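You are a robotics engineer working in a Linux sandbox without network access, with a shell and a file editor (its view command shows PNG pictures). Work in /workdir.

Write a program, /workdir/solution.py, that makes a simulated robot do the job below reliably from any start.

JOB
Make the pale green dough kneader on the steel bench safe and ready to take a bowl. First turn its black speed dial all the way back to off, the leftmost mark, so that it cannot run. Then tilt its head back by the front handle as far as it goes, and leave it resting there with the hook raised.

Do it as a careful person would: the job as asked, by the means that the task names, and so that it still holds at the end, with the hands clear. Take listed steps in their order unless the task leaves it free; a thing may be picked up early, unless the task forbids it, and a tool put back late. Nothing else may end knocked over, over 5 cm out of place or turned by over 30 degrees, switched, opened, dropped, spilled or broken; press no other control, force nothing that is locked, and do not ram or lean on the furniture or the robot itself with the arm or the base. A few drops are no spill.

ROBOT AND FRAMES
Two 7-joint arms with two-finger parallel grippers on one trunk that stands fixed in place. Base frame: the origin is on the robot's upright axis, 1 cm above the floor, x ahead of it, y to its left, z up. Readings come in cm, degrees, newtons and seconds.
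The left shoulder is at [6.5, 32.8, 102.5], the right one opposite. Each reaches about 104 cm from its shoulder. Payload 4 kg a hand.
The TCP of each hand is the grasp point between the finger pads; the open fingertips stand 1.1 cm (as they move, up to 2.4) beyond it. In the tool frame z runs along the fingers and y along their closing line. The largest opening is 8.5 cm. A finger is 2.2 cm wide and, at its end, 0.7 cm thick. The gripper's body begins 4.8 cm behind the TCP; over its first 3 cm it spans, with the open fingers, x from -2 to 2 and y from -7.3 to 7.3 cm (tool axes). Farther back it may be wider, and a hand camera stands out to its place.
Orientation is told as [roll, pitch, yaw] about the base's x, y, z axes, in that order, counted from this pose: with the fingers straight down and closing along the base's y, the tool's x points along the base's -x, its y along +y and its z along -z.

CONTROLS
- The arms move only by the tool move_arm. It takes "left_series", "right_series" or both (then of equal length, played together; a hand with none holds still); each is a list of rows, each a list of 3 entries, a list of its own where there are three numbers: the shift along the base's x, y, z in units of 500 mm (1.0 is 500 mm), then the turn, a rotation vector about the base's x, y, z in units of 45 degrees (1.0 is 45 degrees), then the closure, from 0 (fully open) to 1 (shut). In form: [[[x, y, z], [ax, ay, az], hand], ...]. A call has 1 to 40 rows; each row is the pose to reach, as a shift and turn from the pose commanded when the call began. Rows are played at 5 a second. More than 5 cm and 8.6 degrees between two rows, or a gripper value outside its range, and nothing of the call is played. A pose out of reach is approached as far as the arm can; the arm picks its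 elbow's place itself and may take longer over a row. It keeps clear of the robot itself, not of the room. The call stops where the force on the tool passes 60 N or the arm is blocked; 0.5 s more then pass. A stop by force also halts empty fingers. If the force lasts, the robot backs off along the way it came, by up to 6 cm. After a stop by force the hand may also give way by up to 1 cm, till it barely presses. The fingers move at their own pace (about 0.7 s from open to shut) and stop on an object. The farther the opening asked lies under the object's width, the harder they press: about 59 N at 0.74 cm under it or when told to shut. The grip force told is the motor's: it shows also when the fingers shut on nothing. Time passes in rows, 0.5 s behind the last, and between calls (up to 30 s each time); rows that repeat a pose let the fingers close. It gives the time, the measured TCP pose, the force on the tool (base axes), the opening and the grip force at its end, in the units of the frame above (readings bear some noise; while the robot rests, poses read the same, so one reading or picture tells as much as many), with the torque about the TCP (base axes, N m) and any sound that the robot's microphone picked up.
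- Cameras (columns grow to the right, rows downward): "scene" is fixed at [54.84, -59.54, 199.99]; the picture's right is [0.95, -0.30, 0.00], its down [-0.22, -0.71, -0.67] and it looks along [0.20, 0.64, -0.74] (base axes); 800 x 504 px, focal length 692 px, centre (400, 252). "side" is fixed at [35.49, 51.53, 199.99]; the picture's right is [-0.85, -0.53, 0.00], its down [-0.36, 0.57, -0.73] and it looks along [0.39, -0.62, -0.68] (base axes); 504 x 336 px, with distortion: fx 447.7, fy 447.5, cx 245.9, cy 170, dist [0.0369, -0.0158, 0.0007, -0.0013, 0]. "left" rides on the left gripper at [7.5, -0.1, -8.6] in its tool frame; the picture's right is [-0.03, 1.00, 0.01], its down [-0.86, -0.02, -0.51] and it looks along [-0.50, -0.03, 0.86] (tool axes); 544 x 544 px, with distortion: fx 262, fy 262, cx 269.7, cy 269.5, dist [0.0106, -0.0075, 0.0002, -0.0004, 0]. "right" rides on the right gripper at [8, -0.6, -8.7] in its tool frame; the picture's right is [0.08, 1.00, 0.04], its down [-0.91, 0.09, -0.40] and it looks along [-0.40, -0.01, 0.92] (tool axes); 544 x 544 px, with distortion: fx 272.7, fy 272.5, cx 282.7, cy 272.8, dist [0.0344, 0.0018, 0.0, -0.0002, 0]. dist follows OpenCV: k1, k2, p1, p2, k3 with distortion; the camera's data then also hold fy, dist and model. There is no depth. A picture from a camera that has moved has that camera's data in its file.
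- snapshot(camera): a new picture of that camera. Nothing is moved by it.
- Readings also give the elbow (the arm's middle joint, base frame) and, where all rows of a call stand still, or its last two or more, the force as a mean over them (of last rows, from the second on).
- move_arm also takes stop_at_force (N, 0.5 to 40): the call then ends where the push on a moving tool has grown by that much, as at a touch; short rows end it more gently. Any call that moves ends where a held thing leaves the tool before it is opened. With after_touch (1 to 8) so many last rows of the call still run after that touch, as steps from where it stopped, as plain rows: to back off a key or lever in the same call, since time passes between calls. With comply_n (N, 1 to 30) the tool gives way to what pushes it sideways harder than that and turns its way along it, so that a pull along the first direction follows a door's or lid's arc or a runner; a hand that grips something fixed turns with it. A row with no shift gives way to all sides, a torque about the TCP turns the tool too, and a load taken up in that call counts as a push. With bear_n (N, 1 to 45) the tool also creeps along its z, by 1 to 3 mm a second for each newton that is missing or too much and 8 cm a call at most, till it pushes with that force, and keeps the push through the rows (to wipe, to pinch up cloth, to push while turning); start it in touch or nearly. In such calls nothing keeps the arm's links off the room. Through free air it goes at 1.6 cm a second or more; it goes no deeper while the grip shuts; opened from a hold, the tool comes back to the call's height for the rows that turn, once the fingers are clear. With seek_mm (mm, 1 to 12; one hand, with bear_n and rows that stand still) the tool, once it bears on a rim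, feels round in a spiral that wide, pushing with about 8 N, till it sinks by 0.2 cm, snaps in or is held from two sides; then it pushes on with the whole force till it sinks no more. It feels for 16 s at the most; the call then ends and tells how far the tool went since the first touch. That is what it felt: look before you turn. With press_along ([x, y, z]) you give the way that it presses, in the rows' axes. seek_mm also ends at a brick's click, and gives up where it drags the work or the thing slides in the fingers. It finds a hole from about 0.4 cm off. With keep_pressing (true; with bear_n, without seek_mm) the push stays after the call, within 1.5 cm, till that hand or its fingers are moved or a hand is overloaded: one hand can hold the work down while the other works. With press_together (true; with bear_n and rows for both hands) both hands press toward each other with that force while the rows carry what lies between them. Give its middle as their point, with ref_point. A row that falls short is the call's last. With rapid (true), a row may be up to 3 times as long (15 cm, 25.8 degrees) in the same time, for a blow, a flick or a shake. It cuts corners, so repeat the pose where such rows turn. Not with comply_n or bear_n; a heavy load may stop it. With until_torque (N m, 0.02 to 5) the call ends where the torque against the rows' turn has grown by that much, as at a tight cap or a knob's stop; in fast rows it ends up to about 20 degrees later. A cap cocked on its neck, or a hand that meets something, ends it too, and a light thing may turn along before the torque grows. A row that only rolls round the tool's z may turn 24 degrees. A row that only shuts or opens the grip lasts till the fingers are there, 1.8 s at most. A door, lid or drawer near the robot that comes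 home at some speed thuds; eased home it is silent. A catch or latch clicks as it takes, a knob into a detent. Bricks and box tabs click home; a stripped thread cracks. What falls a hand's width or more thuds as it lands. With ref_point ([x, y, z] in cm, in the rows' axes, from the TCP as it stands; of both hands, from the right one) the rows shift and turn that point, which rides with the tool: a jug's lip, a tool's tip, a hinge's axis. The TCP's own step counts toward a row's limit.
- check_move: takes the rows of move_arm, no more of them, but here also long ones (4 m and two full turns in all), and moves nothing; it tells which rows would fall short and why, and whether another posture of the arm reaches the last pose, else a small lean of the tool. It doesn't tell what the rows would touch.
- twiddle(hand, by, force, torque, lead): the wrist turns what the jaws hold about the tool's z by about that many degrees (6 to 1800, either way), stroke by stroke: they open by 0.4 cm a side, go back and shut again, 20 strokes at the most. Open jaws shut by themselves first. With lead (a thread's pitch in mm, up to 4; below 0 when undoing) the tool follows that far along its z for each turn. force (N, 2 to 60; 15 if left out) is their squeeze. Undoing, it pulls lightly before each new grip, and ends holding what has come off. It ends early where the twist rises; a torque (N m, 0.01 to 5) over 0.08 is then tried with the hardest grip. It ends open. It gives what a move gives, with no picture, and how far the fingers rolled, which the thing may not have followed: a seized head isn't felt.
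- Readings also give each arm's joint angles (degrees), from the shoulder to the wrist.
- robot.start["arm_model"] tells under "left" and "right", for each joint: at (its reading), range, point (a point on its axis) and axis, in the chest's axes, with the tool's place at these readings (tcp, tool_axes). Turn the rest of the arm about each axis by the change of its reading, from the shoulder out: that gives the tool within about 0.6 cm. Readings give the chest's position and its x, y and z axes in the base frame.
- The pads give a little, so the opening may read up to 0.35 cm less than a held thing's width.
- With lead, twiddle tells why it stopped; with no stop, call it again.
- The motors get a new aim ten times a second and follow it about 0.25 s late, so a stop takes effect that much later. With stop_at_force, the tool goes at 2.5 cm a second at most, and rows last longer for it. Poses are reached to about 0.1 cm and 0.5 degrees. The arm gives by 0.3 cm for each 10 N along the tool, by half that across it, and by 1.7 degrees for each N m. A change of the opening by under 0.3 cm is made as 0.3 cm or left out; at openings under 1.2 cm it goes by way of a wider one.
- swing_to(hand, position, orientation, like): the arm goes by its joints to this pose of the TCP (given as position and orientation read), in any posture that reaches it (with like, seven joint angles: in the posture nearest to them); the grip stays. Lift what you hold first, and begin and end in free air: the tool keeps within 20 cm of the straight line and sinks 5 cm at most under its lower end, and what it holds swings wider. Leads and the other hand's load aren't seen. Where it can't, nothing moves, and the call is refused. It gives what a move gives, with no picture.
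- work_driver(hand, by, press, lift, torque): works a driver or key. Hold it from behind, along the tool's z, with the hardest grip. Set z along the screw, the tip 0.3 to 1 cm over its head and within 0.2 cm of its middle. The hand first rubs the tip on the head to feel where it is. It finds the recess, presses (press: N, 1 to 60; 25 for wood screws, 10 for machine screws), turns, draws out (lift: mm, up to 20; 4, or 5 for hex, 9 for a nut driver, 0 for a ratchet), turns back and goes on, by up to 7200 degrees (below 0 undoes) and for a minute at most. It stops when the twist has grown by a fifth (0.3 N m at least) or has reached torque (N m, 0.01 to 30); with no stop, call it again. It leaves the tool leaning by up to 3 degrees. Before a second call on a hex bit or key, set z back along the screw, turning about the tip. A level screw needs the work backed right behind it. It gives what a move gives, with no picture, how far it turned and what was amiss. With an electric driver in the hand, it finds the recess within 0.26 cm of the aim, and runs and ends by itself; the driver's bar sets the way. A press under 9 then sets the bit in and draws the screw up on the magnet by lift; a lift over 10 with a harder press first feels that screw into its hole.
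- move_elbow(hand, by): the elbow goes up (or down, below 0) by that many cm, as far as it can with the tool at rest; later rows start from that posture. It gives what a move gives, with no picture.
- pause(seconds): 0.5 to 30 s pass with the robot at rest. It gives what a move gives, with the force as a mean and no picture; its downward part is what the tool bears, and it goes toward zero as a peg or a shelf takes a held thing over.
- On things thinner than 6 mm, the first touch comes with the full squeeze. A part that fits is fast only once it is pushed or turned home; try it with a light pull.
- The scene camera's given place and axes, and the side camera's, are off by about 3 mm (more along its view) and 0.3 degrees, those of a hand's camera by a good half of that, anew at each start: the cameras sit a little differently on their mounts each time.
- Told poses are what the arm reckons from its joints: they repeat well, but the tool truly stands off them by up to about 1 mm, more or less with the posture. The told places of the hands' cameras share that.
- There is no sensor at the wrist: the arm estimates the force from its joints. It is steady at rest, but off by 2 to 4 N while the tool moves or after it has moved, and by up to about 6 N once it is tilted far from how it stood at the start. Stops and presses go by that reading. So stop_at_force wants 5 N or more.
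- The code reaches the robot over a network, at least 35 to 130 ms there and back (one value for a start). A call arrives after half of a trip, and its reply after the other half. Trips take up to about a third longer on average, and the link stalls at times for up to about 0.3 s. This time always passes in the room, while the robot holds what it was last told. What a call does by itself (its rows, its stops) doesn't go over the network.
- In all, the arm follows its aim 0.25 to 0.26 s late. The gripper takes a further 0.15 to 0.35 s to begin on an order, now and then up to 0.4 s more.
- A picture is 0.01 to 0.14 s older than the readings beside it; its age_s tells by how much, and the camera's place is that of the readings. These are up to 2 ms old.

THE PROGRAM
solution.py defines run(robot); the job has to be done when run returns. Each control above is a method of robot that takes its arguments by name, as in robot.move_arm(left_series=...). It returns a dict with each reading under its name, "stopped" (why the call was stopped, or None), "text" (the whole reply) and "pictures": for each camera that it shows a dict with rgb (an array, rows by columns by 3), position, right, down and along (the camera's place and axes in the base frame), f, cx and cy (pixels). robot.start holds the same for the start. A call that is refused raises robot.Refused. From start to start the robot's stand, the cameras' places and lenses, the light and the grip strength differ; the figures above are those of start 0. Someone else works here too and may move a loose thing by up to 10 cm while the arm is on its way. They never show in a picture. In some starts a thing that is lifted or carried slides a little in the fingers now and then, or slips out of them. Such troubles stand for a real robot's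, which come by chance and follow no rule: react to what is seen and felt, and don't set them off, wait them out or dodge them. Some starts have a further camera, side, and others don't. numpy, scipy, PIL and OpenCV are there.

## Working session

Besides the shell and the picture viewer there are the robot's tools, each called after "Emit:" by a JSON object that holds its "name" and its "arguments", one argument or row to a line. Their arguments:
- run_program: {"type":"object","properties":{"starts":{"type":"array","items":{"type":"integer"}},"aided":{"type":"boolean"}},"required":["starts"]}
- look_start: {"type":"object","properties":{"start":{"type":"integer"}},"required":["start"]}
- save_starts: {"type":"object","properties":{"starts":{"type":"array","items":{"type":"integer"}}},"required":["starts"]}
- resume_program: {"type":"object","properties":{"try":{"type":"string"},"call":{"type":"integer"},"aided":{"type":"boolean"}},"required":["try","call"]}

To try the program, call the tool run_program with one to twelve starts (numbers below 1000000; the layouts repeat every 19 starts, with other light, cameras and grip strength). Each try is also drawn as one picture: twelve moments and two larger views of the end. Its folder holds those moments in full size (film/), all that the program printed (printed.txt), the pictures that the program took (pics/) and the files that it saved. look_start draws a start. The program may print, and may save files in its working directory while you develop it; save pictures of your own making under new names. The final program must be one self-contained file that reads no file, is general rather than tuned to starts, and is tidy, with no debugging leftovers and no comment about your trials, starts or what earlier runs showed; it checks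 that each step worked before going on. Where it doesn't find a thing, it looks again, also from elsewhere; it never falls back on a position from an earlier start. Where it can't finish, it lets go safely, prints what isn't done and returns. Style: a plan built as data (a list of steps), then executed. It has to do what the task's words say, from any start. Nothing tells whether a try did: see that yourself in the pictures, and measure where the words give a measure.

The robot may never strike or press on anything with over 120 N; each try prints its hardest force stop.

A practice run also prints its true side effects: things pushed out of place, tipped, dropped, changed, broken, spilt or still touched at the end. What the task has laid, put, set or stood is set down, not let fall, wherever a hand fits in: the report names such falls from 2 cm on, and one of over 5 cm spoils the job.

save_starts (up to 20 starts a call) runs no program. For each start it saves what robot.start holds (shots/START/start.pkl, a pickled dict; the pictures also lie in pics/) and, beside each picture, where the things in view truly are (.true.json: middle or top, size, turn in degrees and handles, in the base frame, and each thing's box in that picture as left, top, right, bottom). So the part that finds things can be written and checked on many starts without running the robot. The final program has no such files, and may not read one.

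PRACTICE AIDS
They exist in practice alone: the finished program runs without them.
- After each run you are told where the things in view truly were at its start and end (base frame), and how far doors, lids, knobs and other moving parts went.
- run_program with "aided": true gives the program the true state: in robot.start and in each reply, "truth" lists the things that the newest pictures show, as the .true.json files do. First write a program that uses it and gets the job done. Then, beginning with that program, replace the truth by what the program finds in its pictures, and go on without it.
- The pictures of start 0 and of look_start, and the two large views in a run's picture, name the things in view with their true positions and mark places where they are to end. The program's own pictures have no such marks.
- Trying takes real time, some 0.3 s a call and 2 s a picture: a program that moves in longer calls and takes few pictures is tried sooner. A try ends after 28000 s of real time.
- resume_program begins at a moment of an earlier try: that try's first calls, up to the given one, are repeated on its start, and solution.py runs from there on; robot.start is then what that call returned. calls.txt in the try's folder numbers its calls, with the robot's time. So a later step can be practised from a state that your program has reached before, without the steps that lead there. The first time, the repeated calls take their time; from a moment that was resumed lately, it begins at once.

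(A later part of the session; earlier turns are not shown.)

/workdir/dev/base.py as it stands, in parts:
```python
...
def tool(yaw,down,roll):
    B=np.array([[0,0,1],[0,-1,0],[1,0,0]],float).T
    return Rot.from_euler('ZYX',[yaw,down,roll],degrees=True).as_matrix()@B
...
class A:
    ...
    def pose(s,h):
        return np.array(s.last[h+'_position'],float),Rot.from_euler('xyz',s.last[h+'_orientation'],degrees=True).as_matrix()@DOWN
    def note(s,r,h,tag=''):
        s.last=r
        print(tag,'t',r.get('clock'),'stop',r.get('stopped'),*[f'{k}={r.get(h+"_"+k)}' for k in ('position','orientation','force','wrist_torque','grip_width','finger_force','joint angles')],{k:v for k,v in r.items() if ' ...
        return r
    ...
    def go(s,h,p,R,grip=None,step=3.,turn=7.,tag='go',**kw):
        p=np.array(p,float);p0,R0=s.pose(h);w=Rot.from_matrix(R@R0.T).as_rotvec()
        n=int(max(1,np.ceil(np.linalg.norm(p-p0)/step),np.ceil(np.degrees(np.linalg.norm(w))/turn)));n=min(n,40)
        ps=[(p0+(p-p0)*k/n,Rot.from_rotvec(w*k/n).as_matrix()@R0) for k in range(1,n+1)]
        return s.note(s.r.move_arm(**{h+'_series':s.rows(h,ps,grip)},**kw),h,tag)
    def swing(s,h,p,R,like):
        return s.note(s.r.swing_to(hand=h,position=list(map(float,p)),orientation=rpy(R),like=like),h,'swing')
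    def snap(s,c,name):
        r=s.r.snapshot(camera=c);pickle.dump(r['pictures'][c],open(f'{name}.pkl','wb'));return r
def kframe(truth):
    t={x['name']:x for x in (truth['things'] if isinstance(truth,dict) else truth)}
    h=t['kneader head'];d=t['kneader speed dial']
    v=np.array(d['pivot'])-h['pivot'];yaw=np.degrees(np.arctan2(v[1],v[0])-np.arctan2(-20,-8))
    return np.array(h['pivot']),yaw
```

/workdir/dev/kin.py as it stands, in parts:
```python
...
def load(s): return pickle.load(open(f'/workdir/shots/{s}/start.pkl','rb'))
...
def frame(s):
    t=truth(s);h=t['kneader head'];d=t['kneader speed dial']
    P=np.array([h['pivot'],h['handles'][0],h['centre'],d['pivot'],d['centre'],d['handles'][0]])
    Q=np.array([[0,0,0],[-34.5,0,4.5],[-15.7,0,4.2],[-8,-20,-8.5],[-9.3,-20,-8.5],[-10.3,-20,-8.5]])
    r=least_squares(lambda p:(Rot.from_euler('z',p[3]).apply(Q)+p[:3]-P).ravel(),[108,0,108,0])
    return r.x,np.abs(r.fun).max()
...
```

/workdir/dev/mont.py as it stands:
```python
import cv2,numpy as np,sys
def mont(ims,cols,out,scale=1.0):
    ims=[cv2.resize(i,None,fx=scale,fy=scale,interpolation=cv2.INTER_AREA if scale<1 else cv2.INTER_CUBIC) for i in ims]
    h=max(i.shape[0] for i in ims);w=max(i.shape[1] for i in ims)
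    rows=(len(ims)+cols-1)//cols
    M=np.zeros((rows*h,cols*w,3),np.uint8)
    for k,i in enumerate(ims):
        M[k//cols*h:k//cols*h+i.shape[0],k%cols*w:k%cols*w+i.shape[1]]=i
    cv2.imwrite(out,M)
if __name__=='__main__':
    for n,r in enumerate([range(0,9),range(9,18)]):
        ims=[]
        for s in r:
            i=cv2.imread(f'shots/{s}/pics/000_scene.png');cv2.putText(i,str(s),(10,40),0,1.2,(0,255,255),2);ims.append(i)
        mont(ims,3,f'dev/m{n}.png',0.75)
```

View /workdir/dev/a.png

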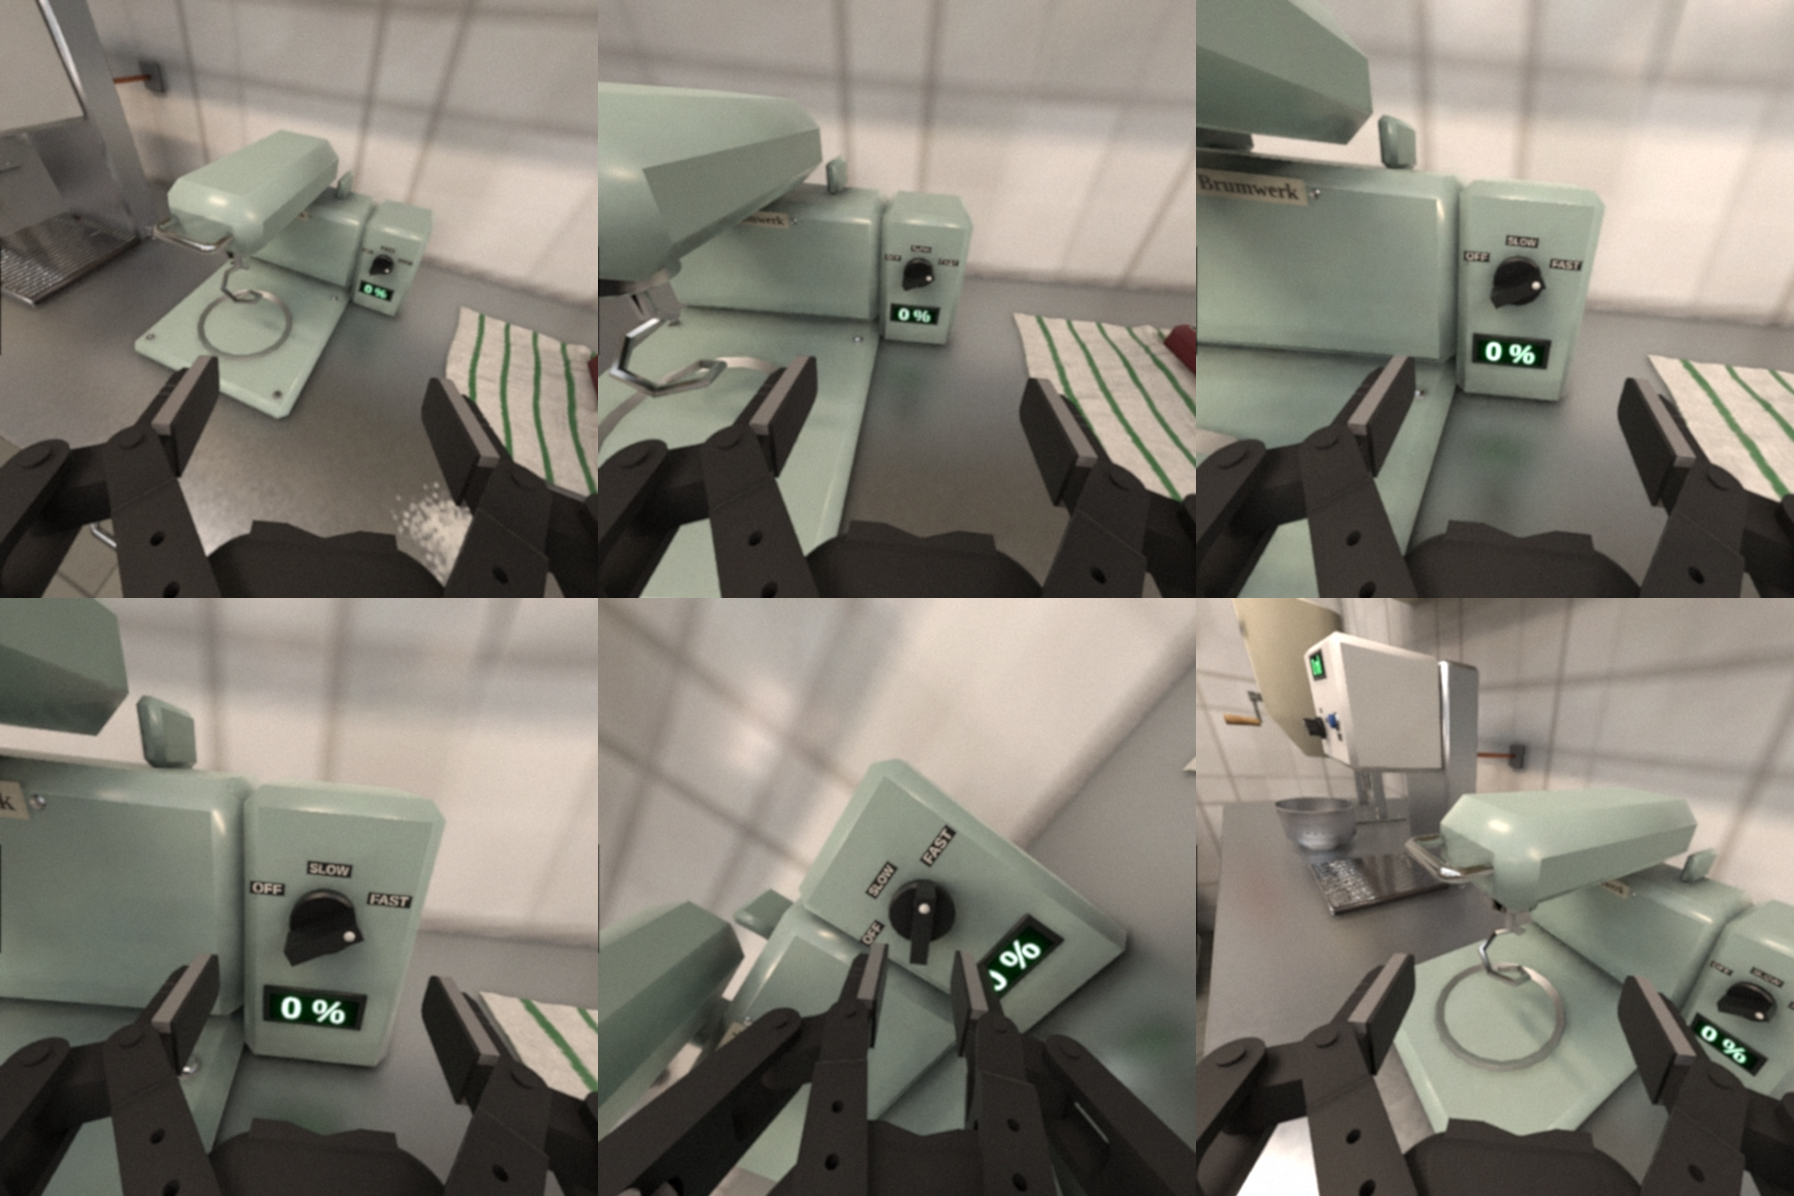

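View /workdir/dev/b.png

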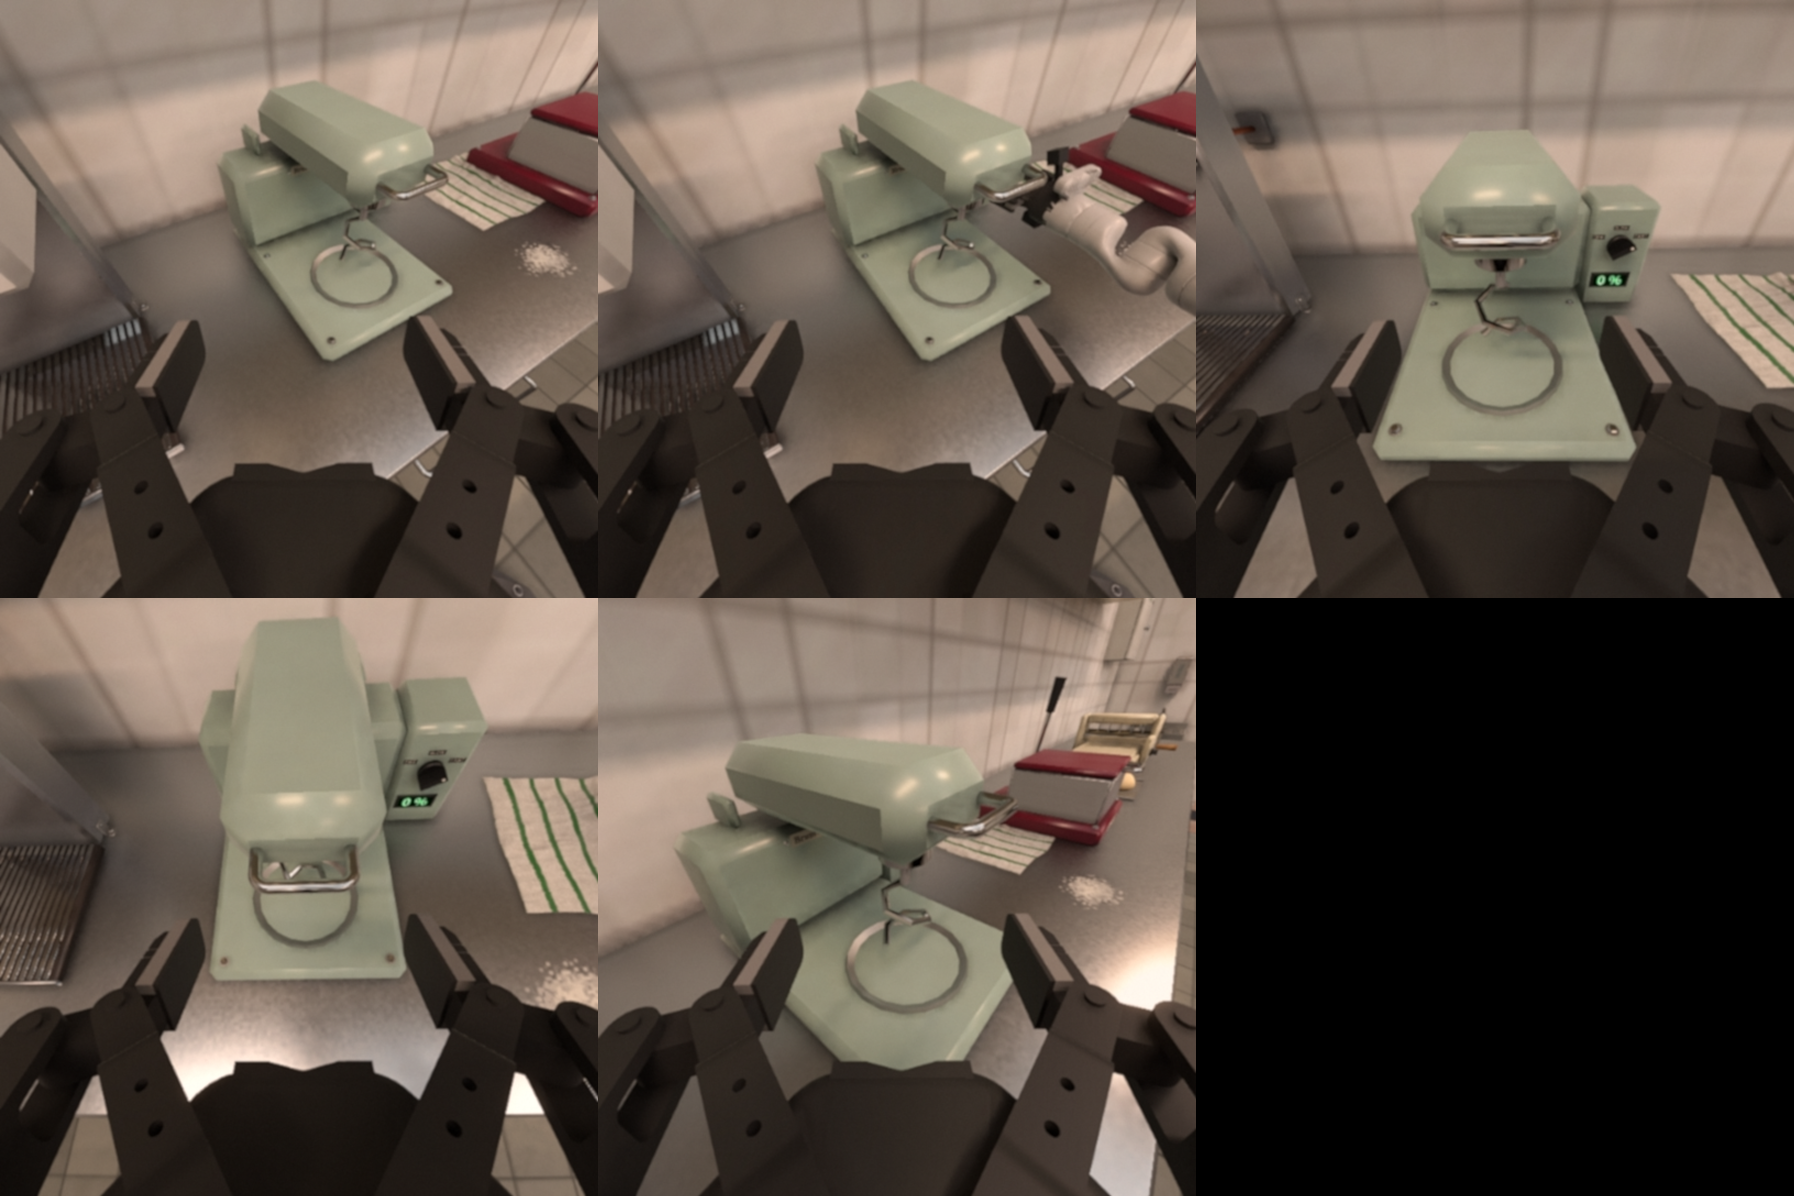

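```bash
cd /workdir; cat > dev/vis.py <<'E'
from kin import *
from mont import mont
import cv2
np.set_printoptions(precision=2,suppress=True,linewidth=200)
def project(c,P):
    d=np.asarray(P,float)-c['position']
    z=np.maximum(d@c['along'],1e-3);x=d@c['right']/z;y=d@c['down']/z
    k1,k2,p1,p2,k3=c.get('dist',np.zeros(5))
    r=np.minimum(x*x+y*y,3);g=1+r*(k1+r*(k2+r*k3))
    u=x*g+2*p1*x*y+p2*(r+2*x*x);v=y*g+p1*(r+2*y*y)+2*p2*x*y
    return np.stack([c['cx']+c['f']*u,c['cy']+c.get('fy',c['f'])*v],-1)
def ray(c,uv):
    K=np.array([[c['f'],0,c['cx']],[0,c.get('fy',c['f']),c['cy']],[0,0,1]])
    x,y=cv2.undistortPoints(np.array([[uv]],float),K,np.array(c.get('dist',np.zeros(5))))[0,0]
    d=c['along']+x*c['right']+y*c['down'];return d/np.linalg.norm(d)
def tri(*obs):
    A=0;b=0
    for c,uv in obs:
        d=ray(c,uv);M=np.eye(3)-np.outer(d,d);A=A+M;b=b+M@c['position']
    return np.linalg.solve(A,b)
def W(p,Q): return np.asarray(Q,float)@Rot.from_euler('z',p[3]).as_matrix().T+p[:3]
L=lambda n,run='002_start0':pickle.load(open(f'/workdir/runs/{run}/{n}.pkl','rb'))
def rect(c,p,ax,val,ur,vr,s=20,grid=2):
    # ax: fixed axis; u,v ranges (axis,from,to)
    us=np.linspace(ur[1],ur[2],int(abs(ur[2]-ur[1])*s)+1);vs=np.linspace(vr[1],vr[2],int(abs(vr[2]-vr[1])*s)+1)
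    Q=np.zeros((len(vs),len(us),3));Q[...,ax]=val;Q[...,ur[0]]=us[None];Q[...,vr[0]]=vs[:,None]
    m=(project(c,W(p,Q))-0.5).astype(np.float32)
    im=cv2.remap(c['rgb'][...,::-1].copy(),m[...,0],m[...,1],cv2.INTER_CUBIC)
    im=(255*(im/255)**0.7).astype(np.uint8);o=im.copy()
    for i in range(0,len(us),s*grid): cv2.line(o,(i,0),(i,len(vs)),(0,0,255),1)
    for i in range(0,len(vs),s*grid): cv2.line(o,(0,i),(len(us),i),(0,0,255),1)
    im=cv2.addWeighted(im,.75,o,.25,0)
    for i in range(0,len(us),s*grid): cv2.putText(im,f'{us[i]:.0f}',(i+1,10),0,.35,(0,255,255))
    for i in range(0,len(vs),s*grid): cv2.putText(im,f'{vs[i]:.0f}',(0,i-2),0,.35,(0,255,255))
    return im
E
cat > dev/t2.py <<'E'
from vis import *
p=frame(0)[0]
ims=[rect(L(n),p,0,x,(1,-13,-27),(2,0,-20),30,1) for n,x in (('r3',-8),('r4',-8),('r2',-8),('l2',-8),('r3',-10.8),('r4',-10.8),('r2',-10.8),('r5',-10.8))]
mont(ims,4,'a.png')
o=p[:3]
f=lambda x,y,k:((x-598.4*(k%3))/1.1,(y-598.4*(k//3))/1.1)
print('dot',tri((L('r3'),f(349,936,3)),(L('r4'),f(923.5,908.5,4)),(L('r2'),f(1536,285.5,2)),(L('r5'),f(1761,1015,5)))-o)
print('screw FR',tri((L('r0'),f(277,394,0)),(L('l0'),f(438,282,0)),(L('l2'),f(1612,429,2)))-o)
print('screw FL',tri((L('r0'),f(150,337,0)),(L('l0'),f(330,340,0)),(L('l2'),f(1396,429,2)))-o)
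E
cd dev; python3 t2.py
```

```text
dot [-11.22 -21.16  -7.81]
screw FR [-35.25 -12.43 -18.75]
screw FL [-35.26  12.66 -18.9 ]
```

View /workdir/dev/a.png

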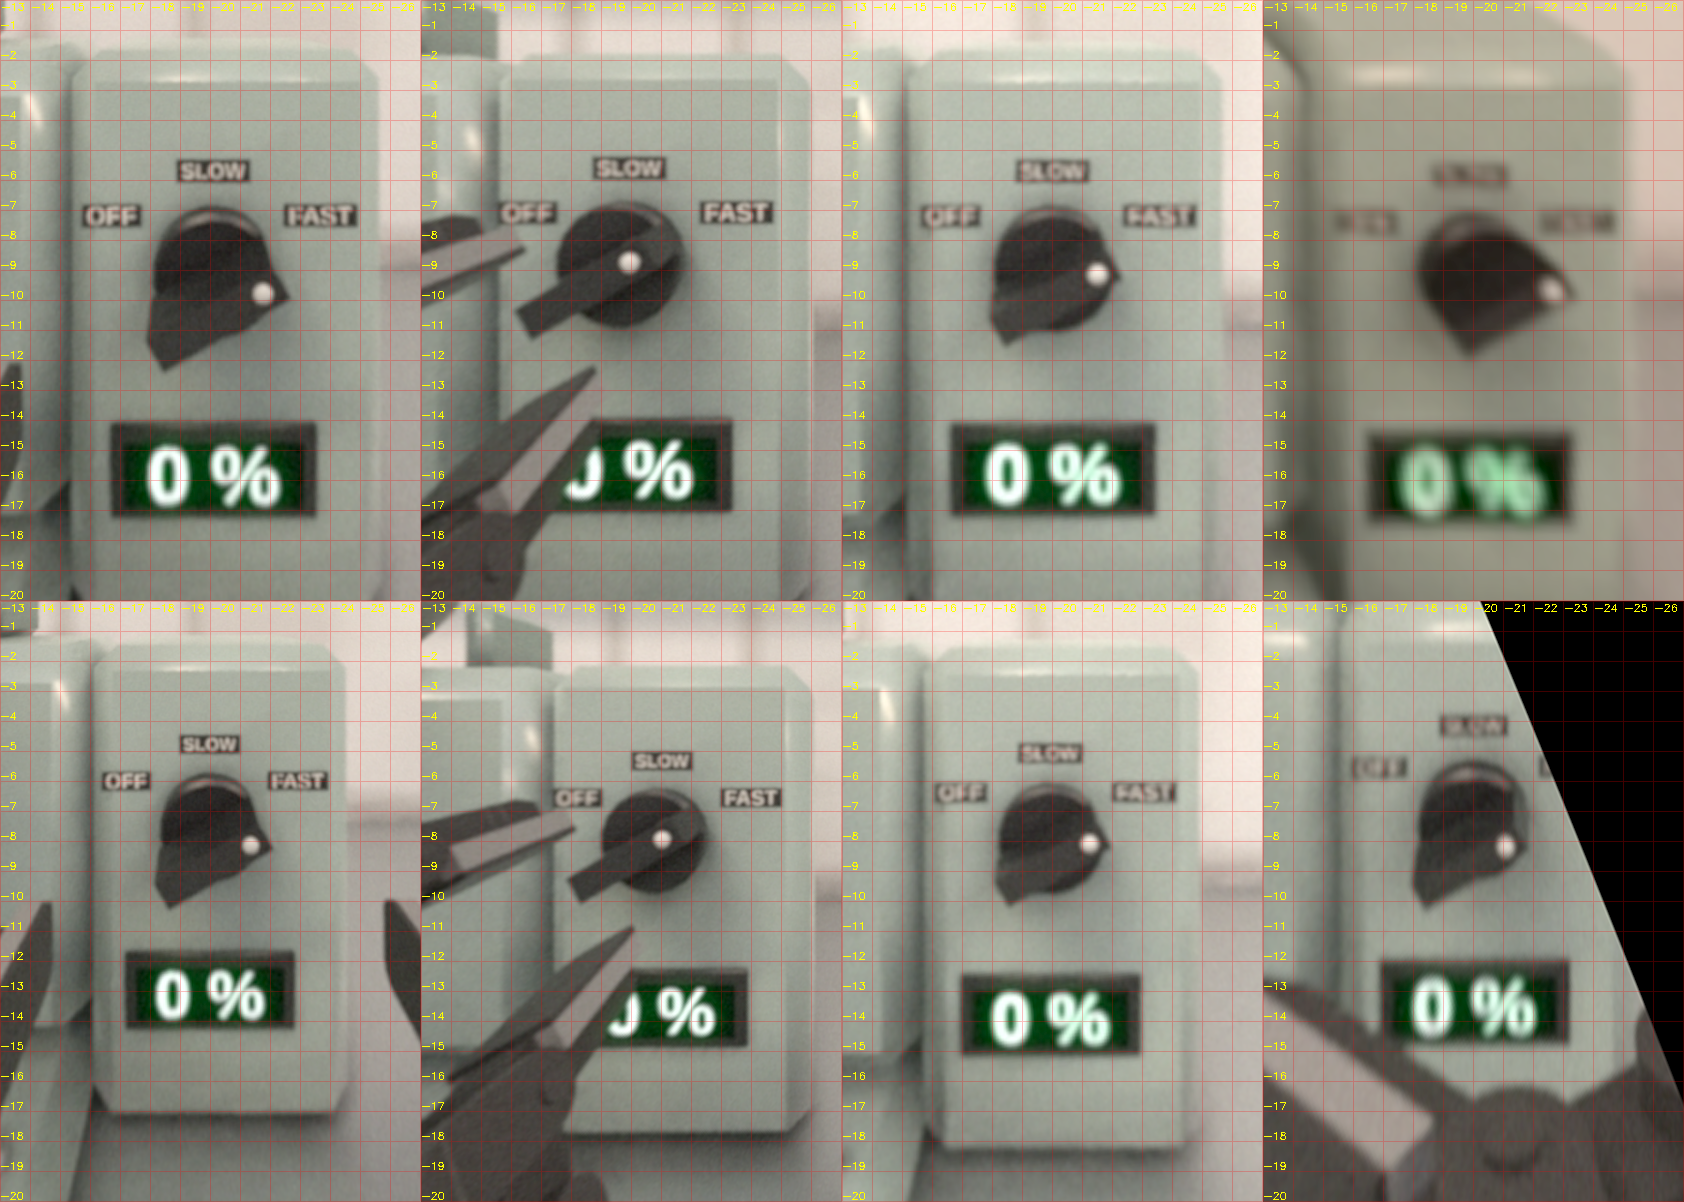

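```bash
cd /workdir; cat > dev/t3.py <<'E'
from vis import *
from scipy.spatial import ConvexHull
import itertools
def block(x0,x1,y0,y1,z0,z1,c):
    lo=np.array([x0,y0,z0]);hi=np.array([x1,y1,z1]);m=(lo+hi)/2;h=(hi-lo)/2
    return np.array([m+np.array(s)*(h-c*(1-e)) for s in itertools.product((-1,1),repeat=3) for e in np.eye(3)])
B=dict(base=[-37.5,5,-15,15,-21.5,-19,1],col=[-8,5,-15,15,-19,-2,1.5],box=[-8.3,3,-25,-15,-21.5,-1.5,1],head=[-31,3,-7,7,-.5,9.5,2.8])
def draw(c,p,B,s=2):
    im=cv2.resize(c['rgb'][...,::-1],None,fx=s,fy=s,interpolation=cv2.INTER_CUBIC);allp=[]
    for b in B.values():
        uv=project(c,W(p,block(*b)))*s-.5;allp.append(uv)
        h=cv2.convexHull((uv*16).astype(np.int32));cv2.polylines(im,[h],True,(0,0,255),1,cv2.LINE_AA,4)
    t=np.linspace(0,2*np.pi,40)
    for r in (6.5,7.5):
        uv=project(c,W(p,np.c_[-24.5+r*np.cos(t),r*np.sin(t),0*t-18.8]))*s-.5
        cv2.polylines(im,[(uv*16).astype(np.int32)],True,(255,0,0),1,cv2.LINE_AA,4)
    a=np.vstack(allp);x0,y0=np.maximum(a.min(0)-15,0).astype(int);x1,y1=(a.max(0)+15).astype(int)
    return im[y0:y1,x0:x1]
if __name__=='__main__':
    p=frame(0)[0]
    mont([draw(L(n),p,B) for n in ('r0','l0','l2','l4')]+[draw(load(s)['pictures']['scene'],frame(s)[0],B) for s in (16,10)],3,'a.png')
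E
cd dev; python3 t3.py
```

```text
(no output)
```

View /workdir/dev/a.png

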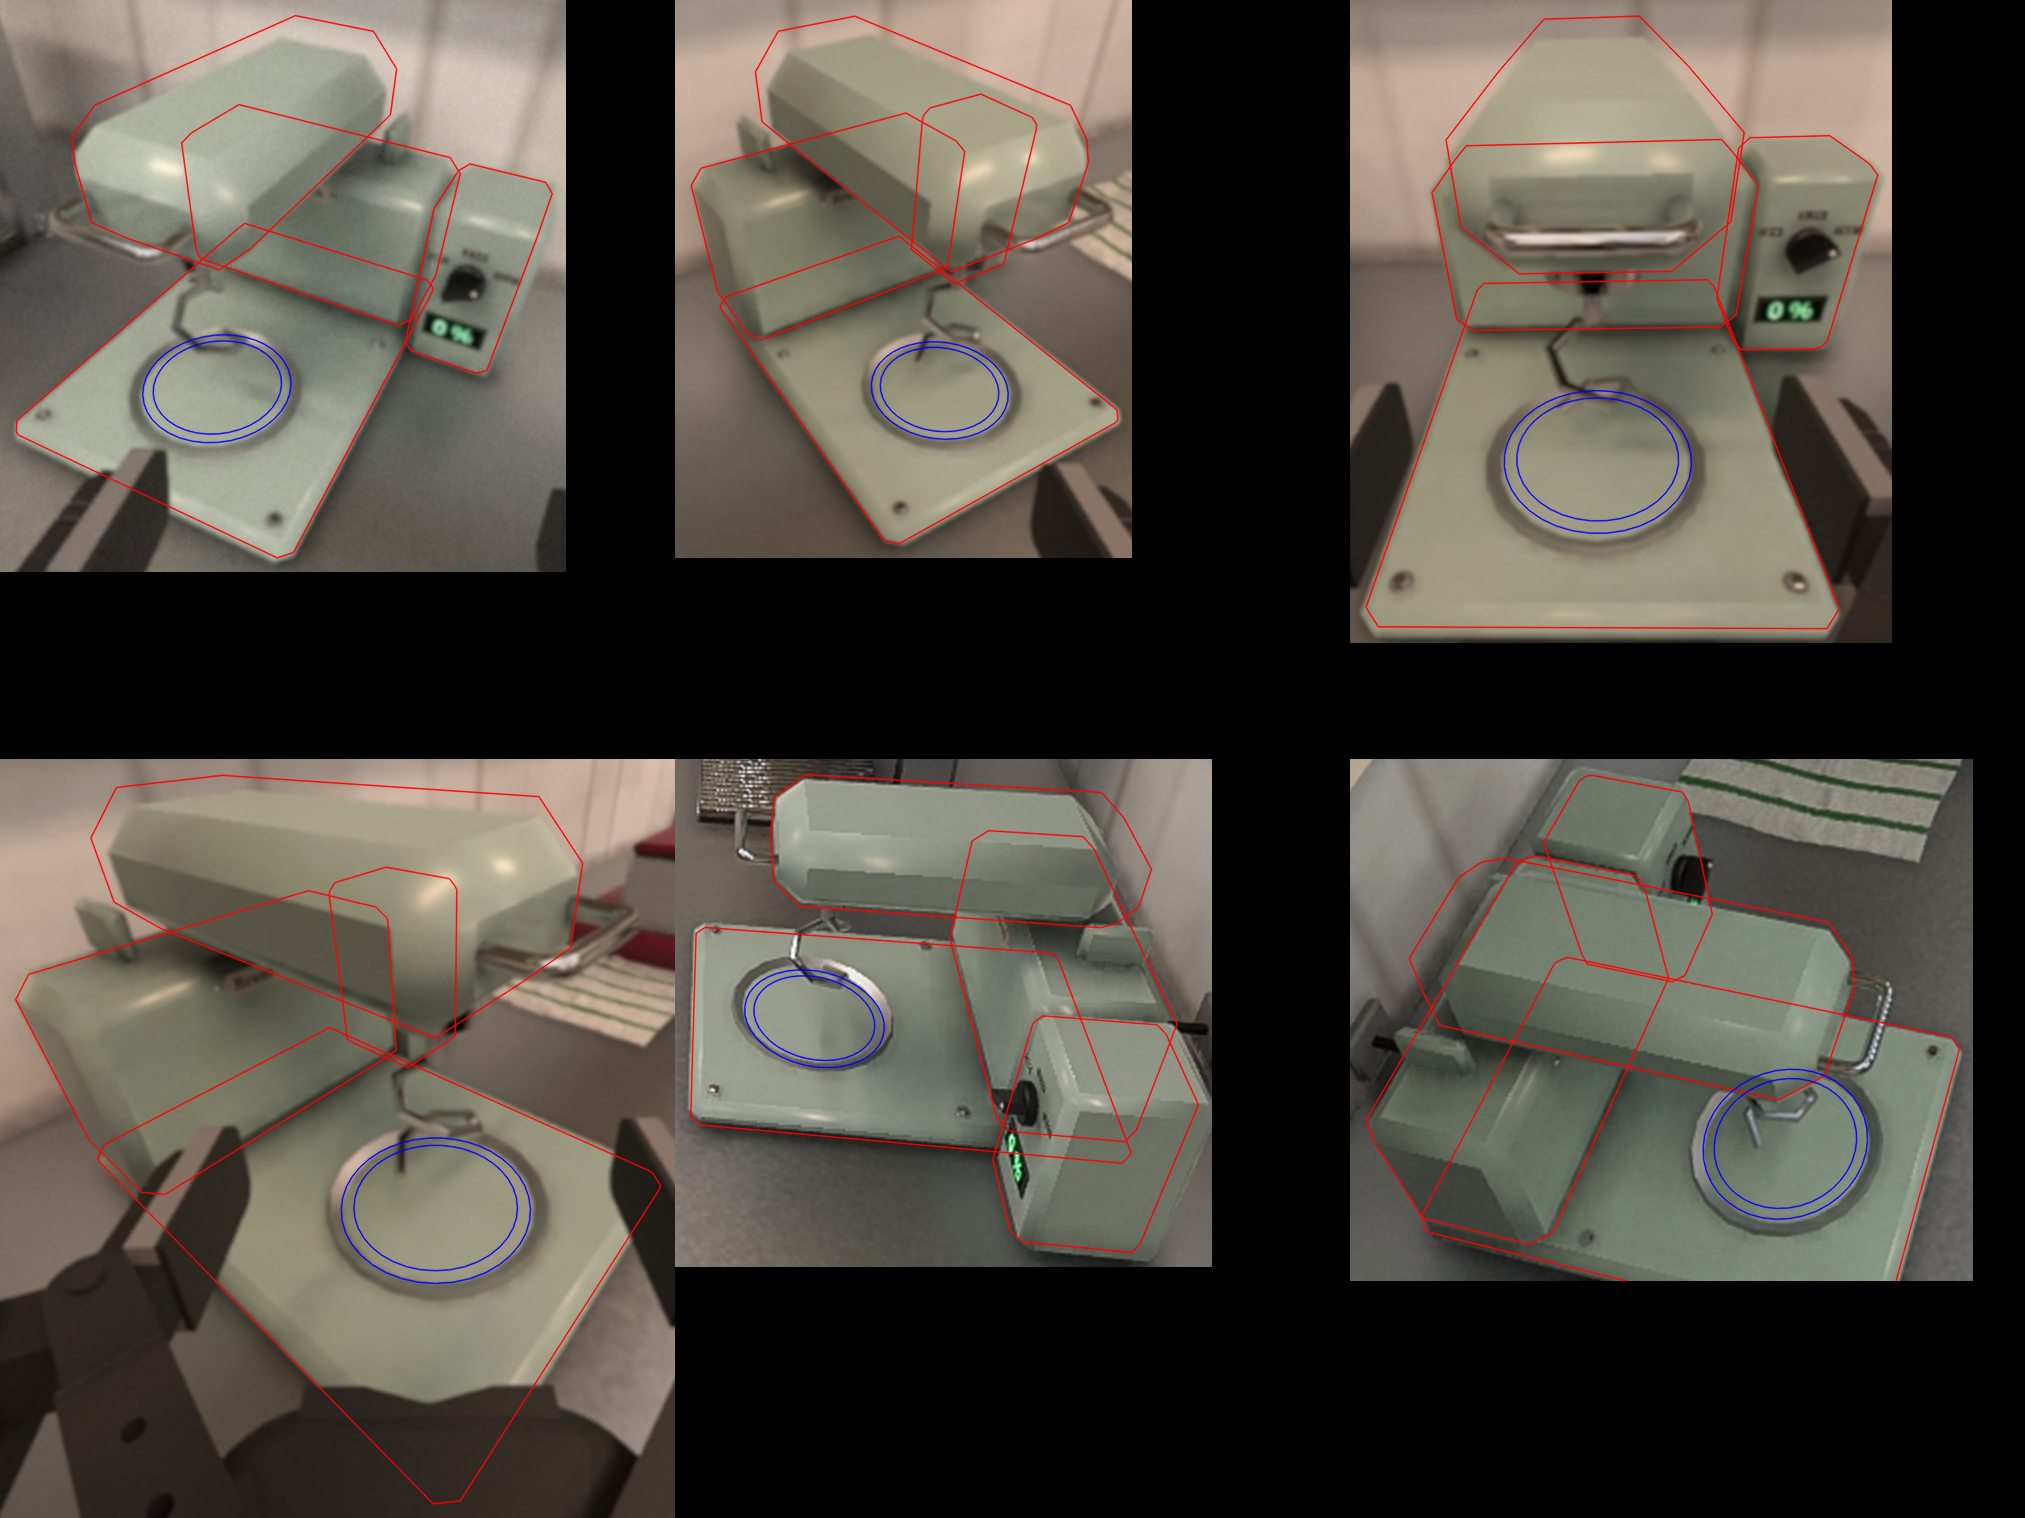

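```bash
cd /workdir; python3 - <<'E'
s=open('dev/base.py').read()
s=s.replace("""print(tag,'t',r.get('clock'),'stop',r.get('stopped'),*[f'{k}={r.get(h+"_"+k)}' for k in ('position','orientation','force','wrist_torque','grip_width','finger_force','joint angles')],{k:v for k,v in r.items() if 'sound' in k})""",
"""p,R=s.pose(h);e=Rot.from_matrix(R@tool(0,0,0).T).as_euler('ZYX',degrees=True).round(1).tolist()
        print(tag,r.get('clock'),r.get('stopped') or '',p.round(1).tolist(),e,*[f'{k[0]}={r.get(h+"_"+k)}' for k in ('force','wrist_torque','grip_width','finger_force')],[int(x) for x in r[h+'_joint angles']] if tag in('go','swing','top') else '',{k:v for k,v in r.items() if k not in s.r.start and 'allow' not in k} or '')""")
s=s.replace("    def swing(","""    def rel(s,h,d,w,n,grip=None,tag='rel',**kw):
        if grip is not None: s.grip[h]=grip
        return s.note(s.r.move_arm(**{h+'_series':[[(np.array(d)*k/n/50).tolist(),(np.array(w)*k/n/45).tolist(),s.grip[h]] for k in range(1,n+1)]},**kw),h,tag)
    def swing(""")
open('dev/base.py','w').write(s)
E
cat dev/base.py > solution.py; cat >> solution.py <<'E'
def run(robot):
    a=A(robot);Z=np.zeros(3)
    o,yaw=kframe(robot.start['truth']);K=Rot.from_euler('z',yaw,degrees=True).as_matrix()
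    W=lambda *p:o+K@np.array(p,float)
    a.swing('right',W(-46,-23,11),tool(20,15,0),[5,15,0,125,0,-30,0]);a.snap('right','r0')
    a.go('right',W(-30,-20,-5),tool(yaw,5,0))
    for k,r in enumerate((-60,0,60)):
        a.go('right',W(-17,-20,-8.5),tool(yaw,0,r));a.snap('right',f'd{k}')
    a.go('right',W(-15,-20,-8.5),tool(yaw,0,60),grip=.68)
    a.go('right',W(-11.9,-20,-8.5),tool(yaw,0,60),step=.5,stop_at_force=8);a.snap('right','d3');a.snap('scene','s0')
    a.rel('right',Z,Z,5,grip=.92,tag='grip')
    for k in range(11): a.rel('right',Z,-10*K[:,0],2)
    for k in range(7):
        r=a.rel('right',Z,-2*K[:,0],1)
        if abs(r['right_wrist_torque'][0])>.8:break
    a.snap('right','d4')
    a.rel('right',Z,Z,5,grip=.68,tag='open')
    a.rel('right',-5*K[:,0],Z,4);a.snap('right','d5')
    a.go('right',W(-17,-20,-8.5),tool(yaw,0,0),grip=0);a.snap('right','d6')
    a.go('right',W(-30,-20,-5),tool(yaw,5,0))
    a.go('right',W(-48,-18,5),tool(yaw,5,0))
    a.go('right',W(-44,0,6),tool(yaw+10,5,0));a.snap('right','h0')
    ax=K[:,1];z=tool(yaw+15,-10,0)[:,2];y=np.cross(ax,z);y/=np.linalg.norm(y)
    R=np.c_[np.cross(y,z),y,z];print(R.round(2))
    H=lambda t:W(*Rot.from_euler('y',t,degrees=True).apply([-34.5,0,4.5]))
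    a.go('right',H(0)-8*z,R,grip=.55);a.snap('right','h1')
    a.go('right',H(0)-1*z,R,step=.5,stop_at_force=8);a.snap('right','h2')
    a.rel('right',Z,Z,5,grip=1,tag='grip')
    T=[0,1,2,4,7,10,15,20,25,30,35,40,45,48,50,52,53,54,54.5,55,55.5,56,56.5]
    for t0,t1 in zip(T,T[1:]):
        r=a.rel('right',H(t1)-H(t0),Z,3,tag=f'lift{t1}')
        if r['stopped'] or (t1>55 and np.linalg.norm(r['right_force'])>25):break
    a.snap('right','h3');a.snap('scene','s1');a.snap('side','s2')
    a.rel('right',Z,Z,5,grip=.65,tag='top')
    a.rel('right',-8*z,Z,8);a.snap('right','h4')
    a.rel('right',-18*z,Z,8,grip=0);a.snap('right','h5')
    robot.pause(seconds=5);a.snap('scene','s3')
E
```

```text
(no output)
```

Emit:
{"name": "run_program", "arguments": {
  "starts": [3],
  "aided": true
}}

```text
start 3: the program ran to its end; ended at 80 s after 61 calls; force stops 0; side effects: kneader head was not taken as far as it goes; picture: runs/003_start3/film.png
truly, at the start (base frame, cm): kneader speed dial middle [102.2, -20.4, 101.0], turned to 120.0 degrees (shut 0.0, open 120.0); kneader head middle [96.8, -0.1, 113.6], turned to -0.0 degrees (shut 0.0, open 55.0)
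truly, at the end (base frame, cm): kneader speed dial middle [102.2, -20.4, 101.0], turned to -0.0 degrees (shut 0.0, open 120.0); kneader head middle [96.8, -0.1, 113.6], turned to 0.1 degrees (shut 0.0, open 55.0); dough hook middle [87.8, 0.5, 100.3], turned to -0.0 degrees (shut 0.0, open 360.0); sieve drawer middle [74.4, 1.0, 73.5], slid to -0.0 (shut 0.0, open 36.8)
truly, parts that move: kneader speed dial turns from 0 (shut) to 120 (open) degrees: 120 at the start, 0 to 120 on the way, -0 at the end; kneader head turns from 0 (shut) to 55 (open) degrees: -0 at the start, -0 to 0.1 on the way, 0.1 at the end; dough hook turns from 0 (shut) to 360 (open) degrees: -0 at the start, -0 to -0 on the way, -0 at the end; sieve drawer slides from 0 (shut) to 368 (open) mm: -0 at the start, -0 to -0 on the way, -0 at the end
2, -0.4, -1.0] w=[-0.04, -0.06, 0.01] g=2.73 f=0.1  {'left_mean force': [0.03, -1.5, 0.06], 'right_mean force': [1.37, -1.51, -0.35]}
rel 43.4  [94.6, -19.9, 101.0] [-2.9, 0.0, -63.9] f=[1.3, -3.9, -1.7] w=[-0.02, -0.25, 0.48] g=2.73 f=0.1  
go 46.2  [94.6, -20.2, 100.9] [-3.1, -0.4, -0.1] f=[0.4, -4.2, 0.1] w=[-0.15, -0.07, 0.56] g=8.53 f=0.1 [15, 61, 3, 73, -24, -46, 14] 
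go 47.8  [81.5, -19.3, 104.3] [-2.4, 5.1, 0.0] f=[-0.2, -3.6, -2.3] w=[0.08, -0.16, 0.5] g=8.53 f=0.1 [19, 43, 2, 101, -26, -52, 13] 
go 49.9  [63.6, -16.5, 114.4] [-2.9, 5.2, -0.0] f=[0.8, -3.5, -1.7] w=[0.28, -0.1, 0.47] g=8.53 f=0.0 [33, 18, 0, 124, -45, -56, 25] 
go 52.6  [68.6, 1.2, 115.4] [6.6, 5.1, 0.1] f=[-0.2, -3.9, -1.0] w=[0.04, -0.08, 0.57] g=8.53 f=0.0 [41, 29, -3, 101, -52, -50, 37] 
[[ 0.2   0.18  0.96]
 [-0.98 -0.01  0.21]
 [ 0.05 -0.98  0.17]]
go 55.8  [70.3, -0.9, 112.6] [12.1, -10.5, 87.3] f=[0.9, -2.6, -2.7] w=[-0.16, -0.1, 0.49] g=3.8 f=0.1 [18, 44, -26, 108, -21, -80, -59] 
go 60.1  [77.1, 0.8, 113.7] [12.1, -10.0, 87.3] f=[0.8, -3.8, -1.4] w=[-0.09, -0.21, 0.63] g=3.8 f=0.0 [18, 47, -25, 95, -20, -68, -56] 
grip 62.5  [77.1, 0.8, 113.8] [12.1, -10.1, 87.4] f=[-1.7, -3.8, 0.4] w=[0.06, -0.41, -0.4] g=1.15 f=82.4  {'left_mean force': [-0.24, -0.41, -0.21], 'right_mean force': [0.37, -3.9, -0.65]}
lift1 63.7  [77.1, 0.8, 113.8] [12.1, -9.9, 87.5] f=[-2.2, -3.4, -9.6] w=[0.4, -0.7, 0.04] g=1.15 f=82.6  
lift2 64.8  [77.1, 0.8, 113.8] [12.2, -9.2, 87.5] f=[-5.4, -6.1, -15.3] w=[0.31, -0.21, 0.83] g=1.15 f=82.6  
lift4 66.0  [77.1, 0.8, 113.8] [12.3, -8.7, 87.6] f=[-13.8, -8.4, -19.4] w=[0.55, -0.55, 0.88] g=1.15 f=82.9  
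lift7 67.6 stopped in row 3 (right hand): the arm was blocked (hand on something outside); the commanded pose is now the measured one [77.1, 0.8, 113.9] [12.4, -7.7, 87.8] f=[-3.5, -5.1, -7.1] w=[0.09, 0.14, 0.75] g=1.15 f=82.6  {'stops so far': 1, 'stopped in row 3 (right hand)': 'the arm was blocked (hand on something outside); the commanded pose is now the measured one'}
top 70.2  [77.1, 0.8, 113.9] [12.4, -7.7, 87.9] f=[0.3, -3.1, -1.7] w=[-0.1, -0.22, 0.44] g=3.0 f=0.0 [17, 46, -25, 95, -21, -65, -56] {'left_mean force': [-2.02, 0.07, 1.27], 'right_mean force': [0.02, -3.32, -2.56], 'stops so far': 1}
rel 72.5  [69.5, -0.9, 112.5] [12.4, -7.7, 87.9] f=[1.5, -3.5, -2.9] w=[0.08, -0.24, 0.48] g=3.0 f=0.0  {'stops so far': 1}
rel 74.7  [52.1, -4.6, 109.4] [12.5, -7.5, 87.6] f=[-0.5, -4.0, -3.8] w=[-0.06, -0.42, 0.6] g=8.53 f=0.1  {'stops so far': 1}
```

```bash
cd /workdir; head -29 runs/003_start3/printed.txt | cut -c1-260; python3 -c "
import sys;sys.path.insert(0,'dev')
from mont import *
import pickle
L=lambda n:pickle.load(open(f'runs/003_start3/{n}.pkl','rb'))['rgb'][...,::-1].copy()
mont([L(n) for n in ('d3','d4','d6','h1','h3')]+[L('s1')[:,150:694]],3,'dev/a.png',1)
"
```

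```text
swing 8.8  [65.4, -21.6, 120.4] [20.1, 14.9, 0.1] f=[0.1, -1.8, 0.3] w=[-0.16, 0.26, 0.25] g=8.53 f=0.1 [-28, 7, -34, 113, 44, -19, -34] 
go 11.3  [81.6, -19.3, 104.5] [-3.1, 4.9, -0.2] f=[0.5, -4.4, -0.7] w=[-0.06, -0.24, 0.6] g=8.53 f=0.0 [20, 43, 2, 100, -27, -52, 14] 
go 13.7  [94.5, -20.0, 100.9] [-3.1, 0.2, -60.2] f=[0.8, -2.5, -1.0] w=[-0.1, -0.08, 0.37] g=8.53 f=0.0 [27, 63, 27, 73, -25, -39, 55] 
go 16.1  [94.5, -20.1, 100.9] [-2.7, 0.0, 0.1] f=[1.3, -1.6, -1.6] w=[-0.19, -0.2, 0.12] g=8.53 f=0.0 [14, 61, 1, 73, -23, -46, 14] 
go 18.5  [94.5, -19.9, 101.0] [-3.2, 0.3, 60.3] f=[-1.2, -3.0, -2.2] w=[0.04, -0.14, 0.3] g=8.53 f=0.0 [3, 63, -21, 72, -20, -51, -27] 
go 20.0  [96.5, -20.3, 100.9] [-2.4, -0.3, 59.9] f=[1.5, -2.2, -2.7] w=[-0.05, -0.41, 0.15] g=2.73 f=0.5 [3, 65, -20, 67, -19, -48, -27] 
go 22.1  [99.7, -20.3, 100.9] [-2.9, -0.3, 59.9] f=[-0.2, -2.4, 0.9] w=[-0.27, 0.21, 0.21] g=2.73 f=0.0 [4, 68, -19, 57, -21, -42, -24] 
grip 24.1  [99.7, -20.3, 101.0] [-2.8, -0.3, 59.9] f=[-0.8, -1.8, 0.7] w=[-0.24, 0.06, -0.35] g=1.0 f=41.0  {'left_mean force': [0.1, -2.0, -0.04], 'right_mean force': [-0.25, -2.25, 0.77]}
rel 25.1  [99.7, -20.3, 101.0] [-2.9, -0.2, 50.4] f=[0.5, -4.4, 0.2] w=[0.06, 0.31, 0.85] g=1.0 f=40.4  
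rel 26.1  [99.7, -20.3, 101.0] [-2.9, -0.1, 40.4] f=[-0.4, -5.2, -2.0] w=[-0.09, -0.21, 0.05] g=1.0 f=41.1  
rel 27.0  [99.7, -20.3, 101.0] [-2.8, -0.1, 30.3] f=[2.4, -2.6, -2.9] w=[0.16, -0.22, 0.98] g=1.0 f=41.0  
rel 28.0  [99.7, -20.3, 101.0] [-2.8, -0.1, 20.1] f=[0.9, -2.1, -2.6] w=[0.11, -0.28, -0.2] g=1.0 f=41.1  
rel 28.9  [99.7, -20.3, 101.0] [-2.8, -0.1, 10.3] f=[0.8, -3.5, -3.3] w=[-0.18, -0.52, 0.08] g=1.0 f=40.9  
rel 29.9  [99.7, -20.3, 101.0] [-2.8, -0.1, 0.1] f=[1.5, -3.5, -2.5] w=[-0.11, -0.28, 0.7] g=1.0 f=41.3  {'heard': 'click'}
rel 30.8  [99.7, -20.3, 101.0] [-2.9, -0.1, -9.5] f=[-1.7, -2.8, -2.2] w=[0.27, 0.02, -0.01] g=1.0 f=41.1  
rel 31.8  [99.7, -20.3, 101.0] [-2.9, -0.1, -19.6] f=[-0.5, -2.1, -2.3] w=[-0.02, -1.15, 0.55] g=1.0 f=41.1  
rel 32.7  [99.7, -20.3, 101.0] [-2.9, -0.1, -29.9] f=[0.7, -2.8, 0.0] w=[0.07, 0.39, 0.05] g=1.0 f=41.2  
rel 33.6  [99.7, -20.3, 101.0] [-3.0, -0.2, -39.7] f=[3.7, -4.2, -1.3] w=[-0.14, 0.16, 0.0] g=1.0 f=41.3  
rel 34.6  [99.7, -20.3, 101.0] [-3.0, -0.2, -49.7] f=[4.3, -1.7, -0.4] w=[-0.03, -0.13, -0.39] g=1.0 f=41.0  
rel 35.3  [99.7, -20.3, 101.0] [-3.1, -0.1, -52.0] f=[4.2, -3.1, 0.4] w=[-0.17, -0.51, 0.73] g=1.0 f=41.0  
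rel 36.1  [99.7, -20.3, 101.0] [-3.0, -0.1, -54.0] f=[1.2, -3.4, 1.3] w=[0.0, 0.17, 0.3] g=1.0 f=41.0  
rel 36.8  [99.7, -20.3, 101.0] [-3.0, -0.1, -56.0] f=[4.1, -1.7, 1.8] w=[-0.26, 0.3, -0.61] g=1.0 f=41.4  
rel 37.7  [99.7, -20.3, 101.0] [-2.9, -0.2, -58.0] f=[2.1, -2.7, 2.1] w=[-0.29, 0.32, -0.59] g=1.0 f=41.3  {'heard': 'click'}
rel 38.4  [99.7, -20.3, 101.0] [-3.0, -0.3, -60.0] f=[3.9, -2.9, 2.3] w=[-0.06, 0.37, -0.54] g=1.0 f=41.1  
rel 39.2  [99.7, -20.3, 101.0] [-2.9, -0.3, -60.3] f=[3.9, -3.1, 2.6] w=[0.64, 0.48, -0.4] g=1.0 f=41.0  
rel 39.9  [99.7, -20.3, 101.0] [-2.9, -0.2, -61.3] f=[3.6, -3.8, 1.2] w=[1.41, 0.0, 0.26] g=1.05 f=43.6  
open 41.9  [99.7, -20.3, 100.9] [-2.9, 0.0, -63.9] f=[1.2, -0.4, -1.0] w=[-0.04, -0.06, 0.01] g=2.73 f=0.1  {'left_mean force': [0.03, -1.5, 0.06], 'right_mean force': [1.37, -1.51, -0.35]}
rel 43.4  [94.6, -19.9, 101.0] [-2.9, 0.0, -63.9] f=[1.3, -3.9, -1.7] w=[-0.02, -0.25, 0.48] g=2.73 f=0.1  
go 46.2  [94.6, -20.2, 100.9] [-3.1, -0.4, -0.1] f=[0.4, -4.2, 0.1] w=[-0.15, -0.07, 0.56] g=8.53 f=0.1 [15, 61, 3, 73, -24, -46, 14] 
```

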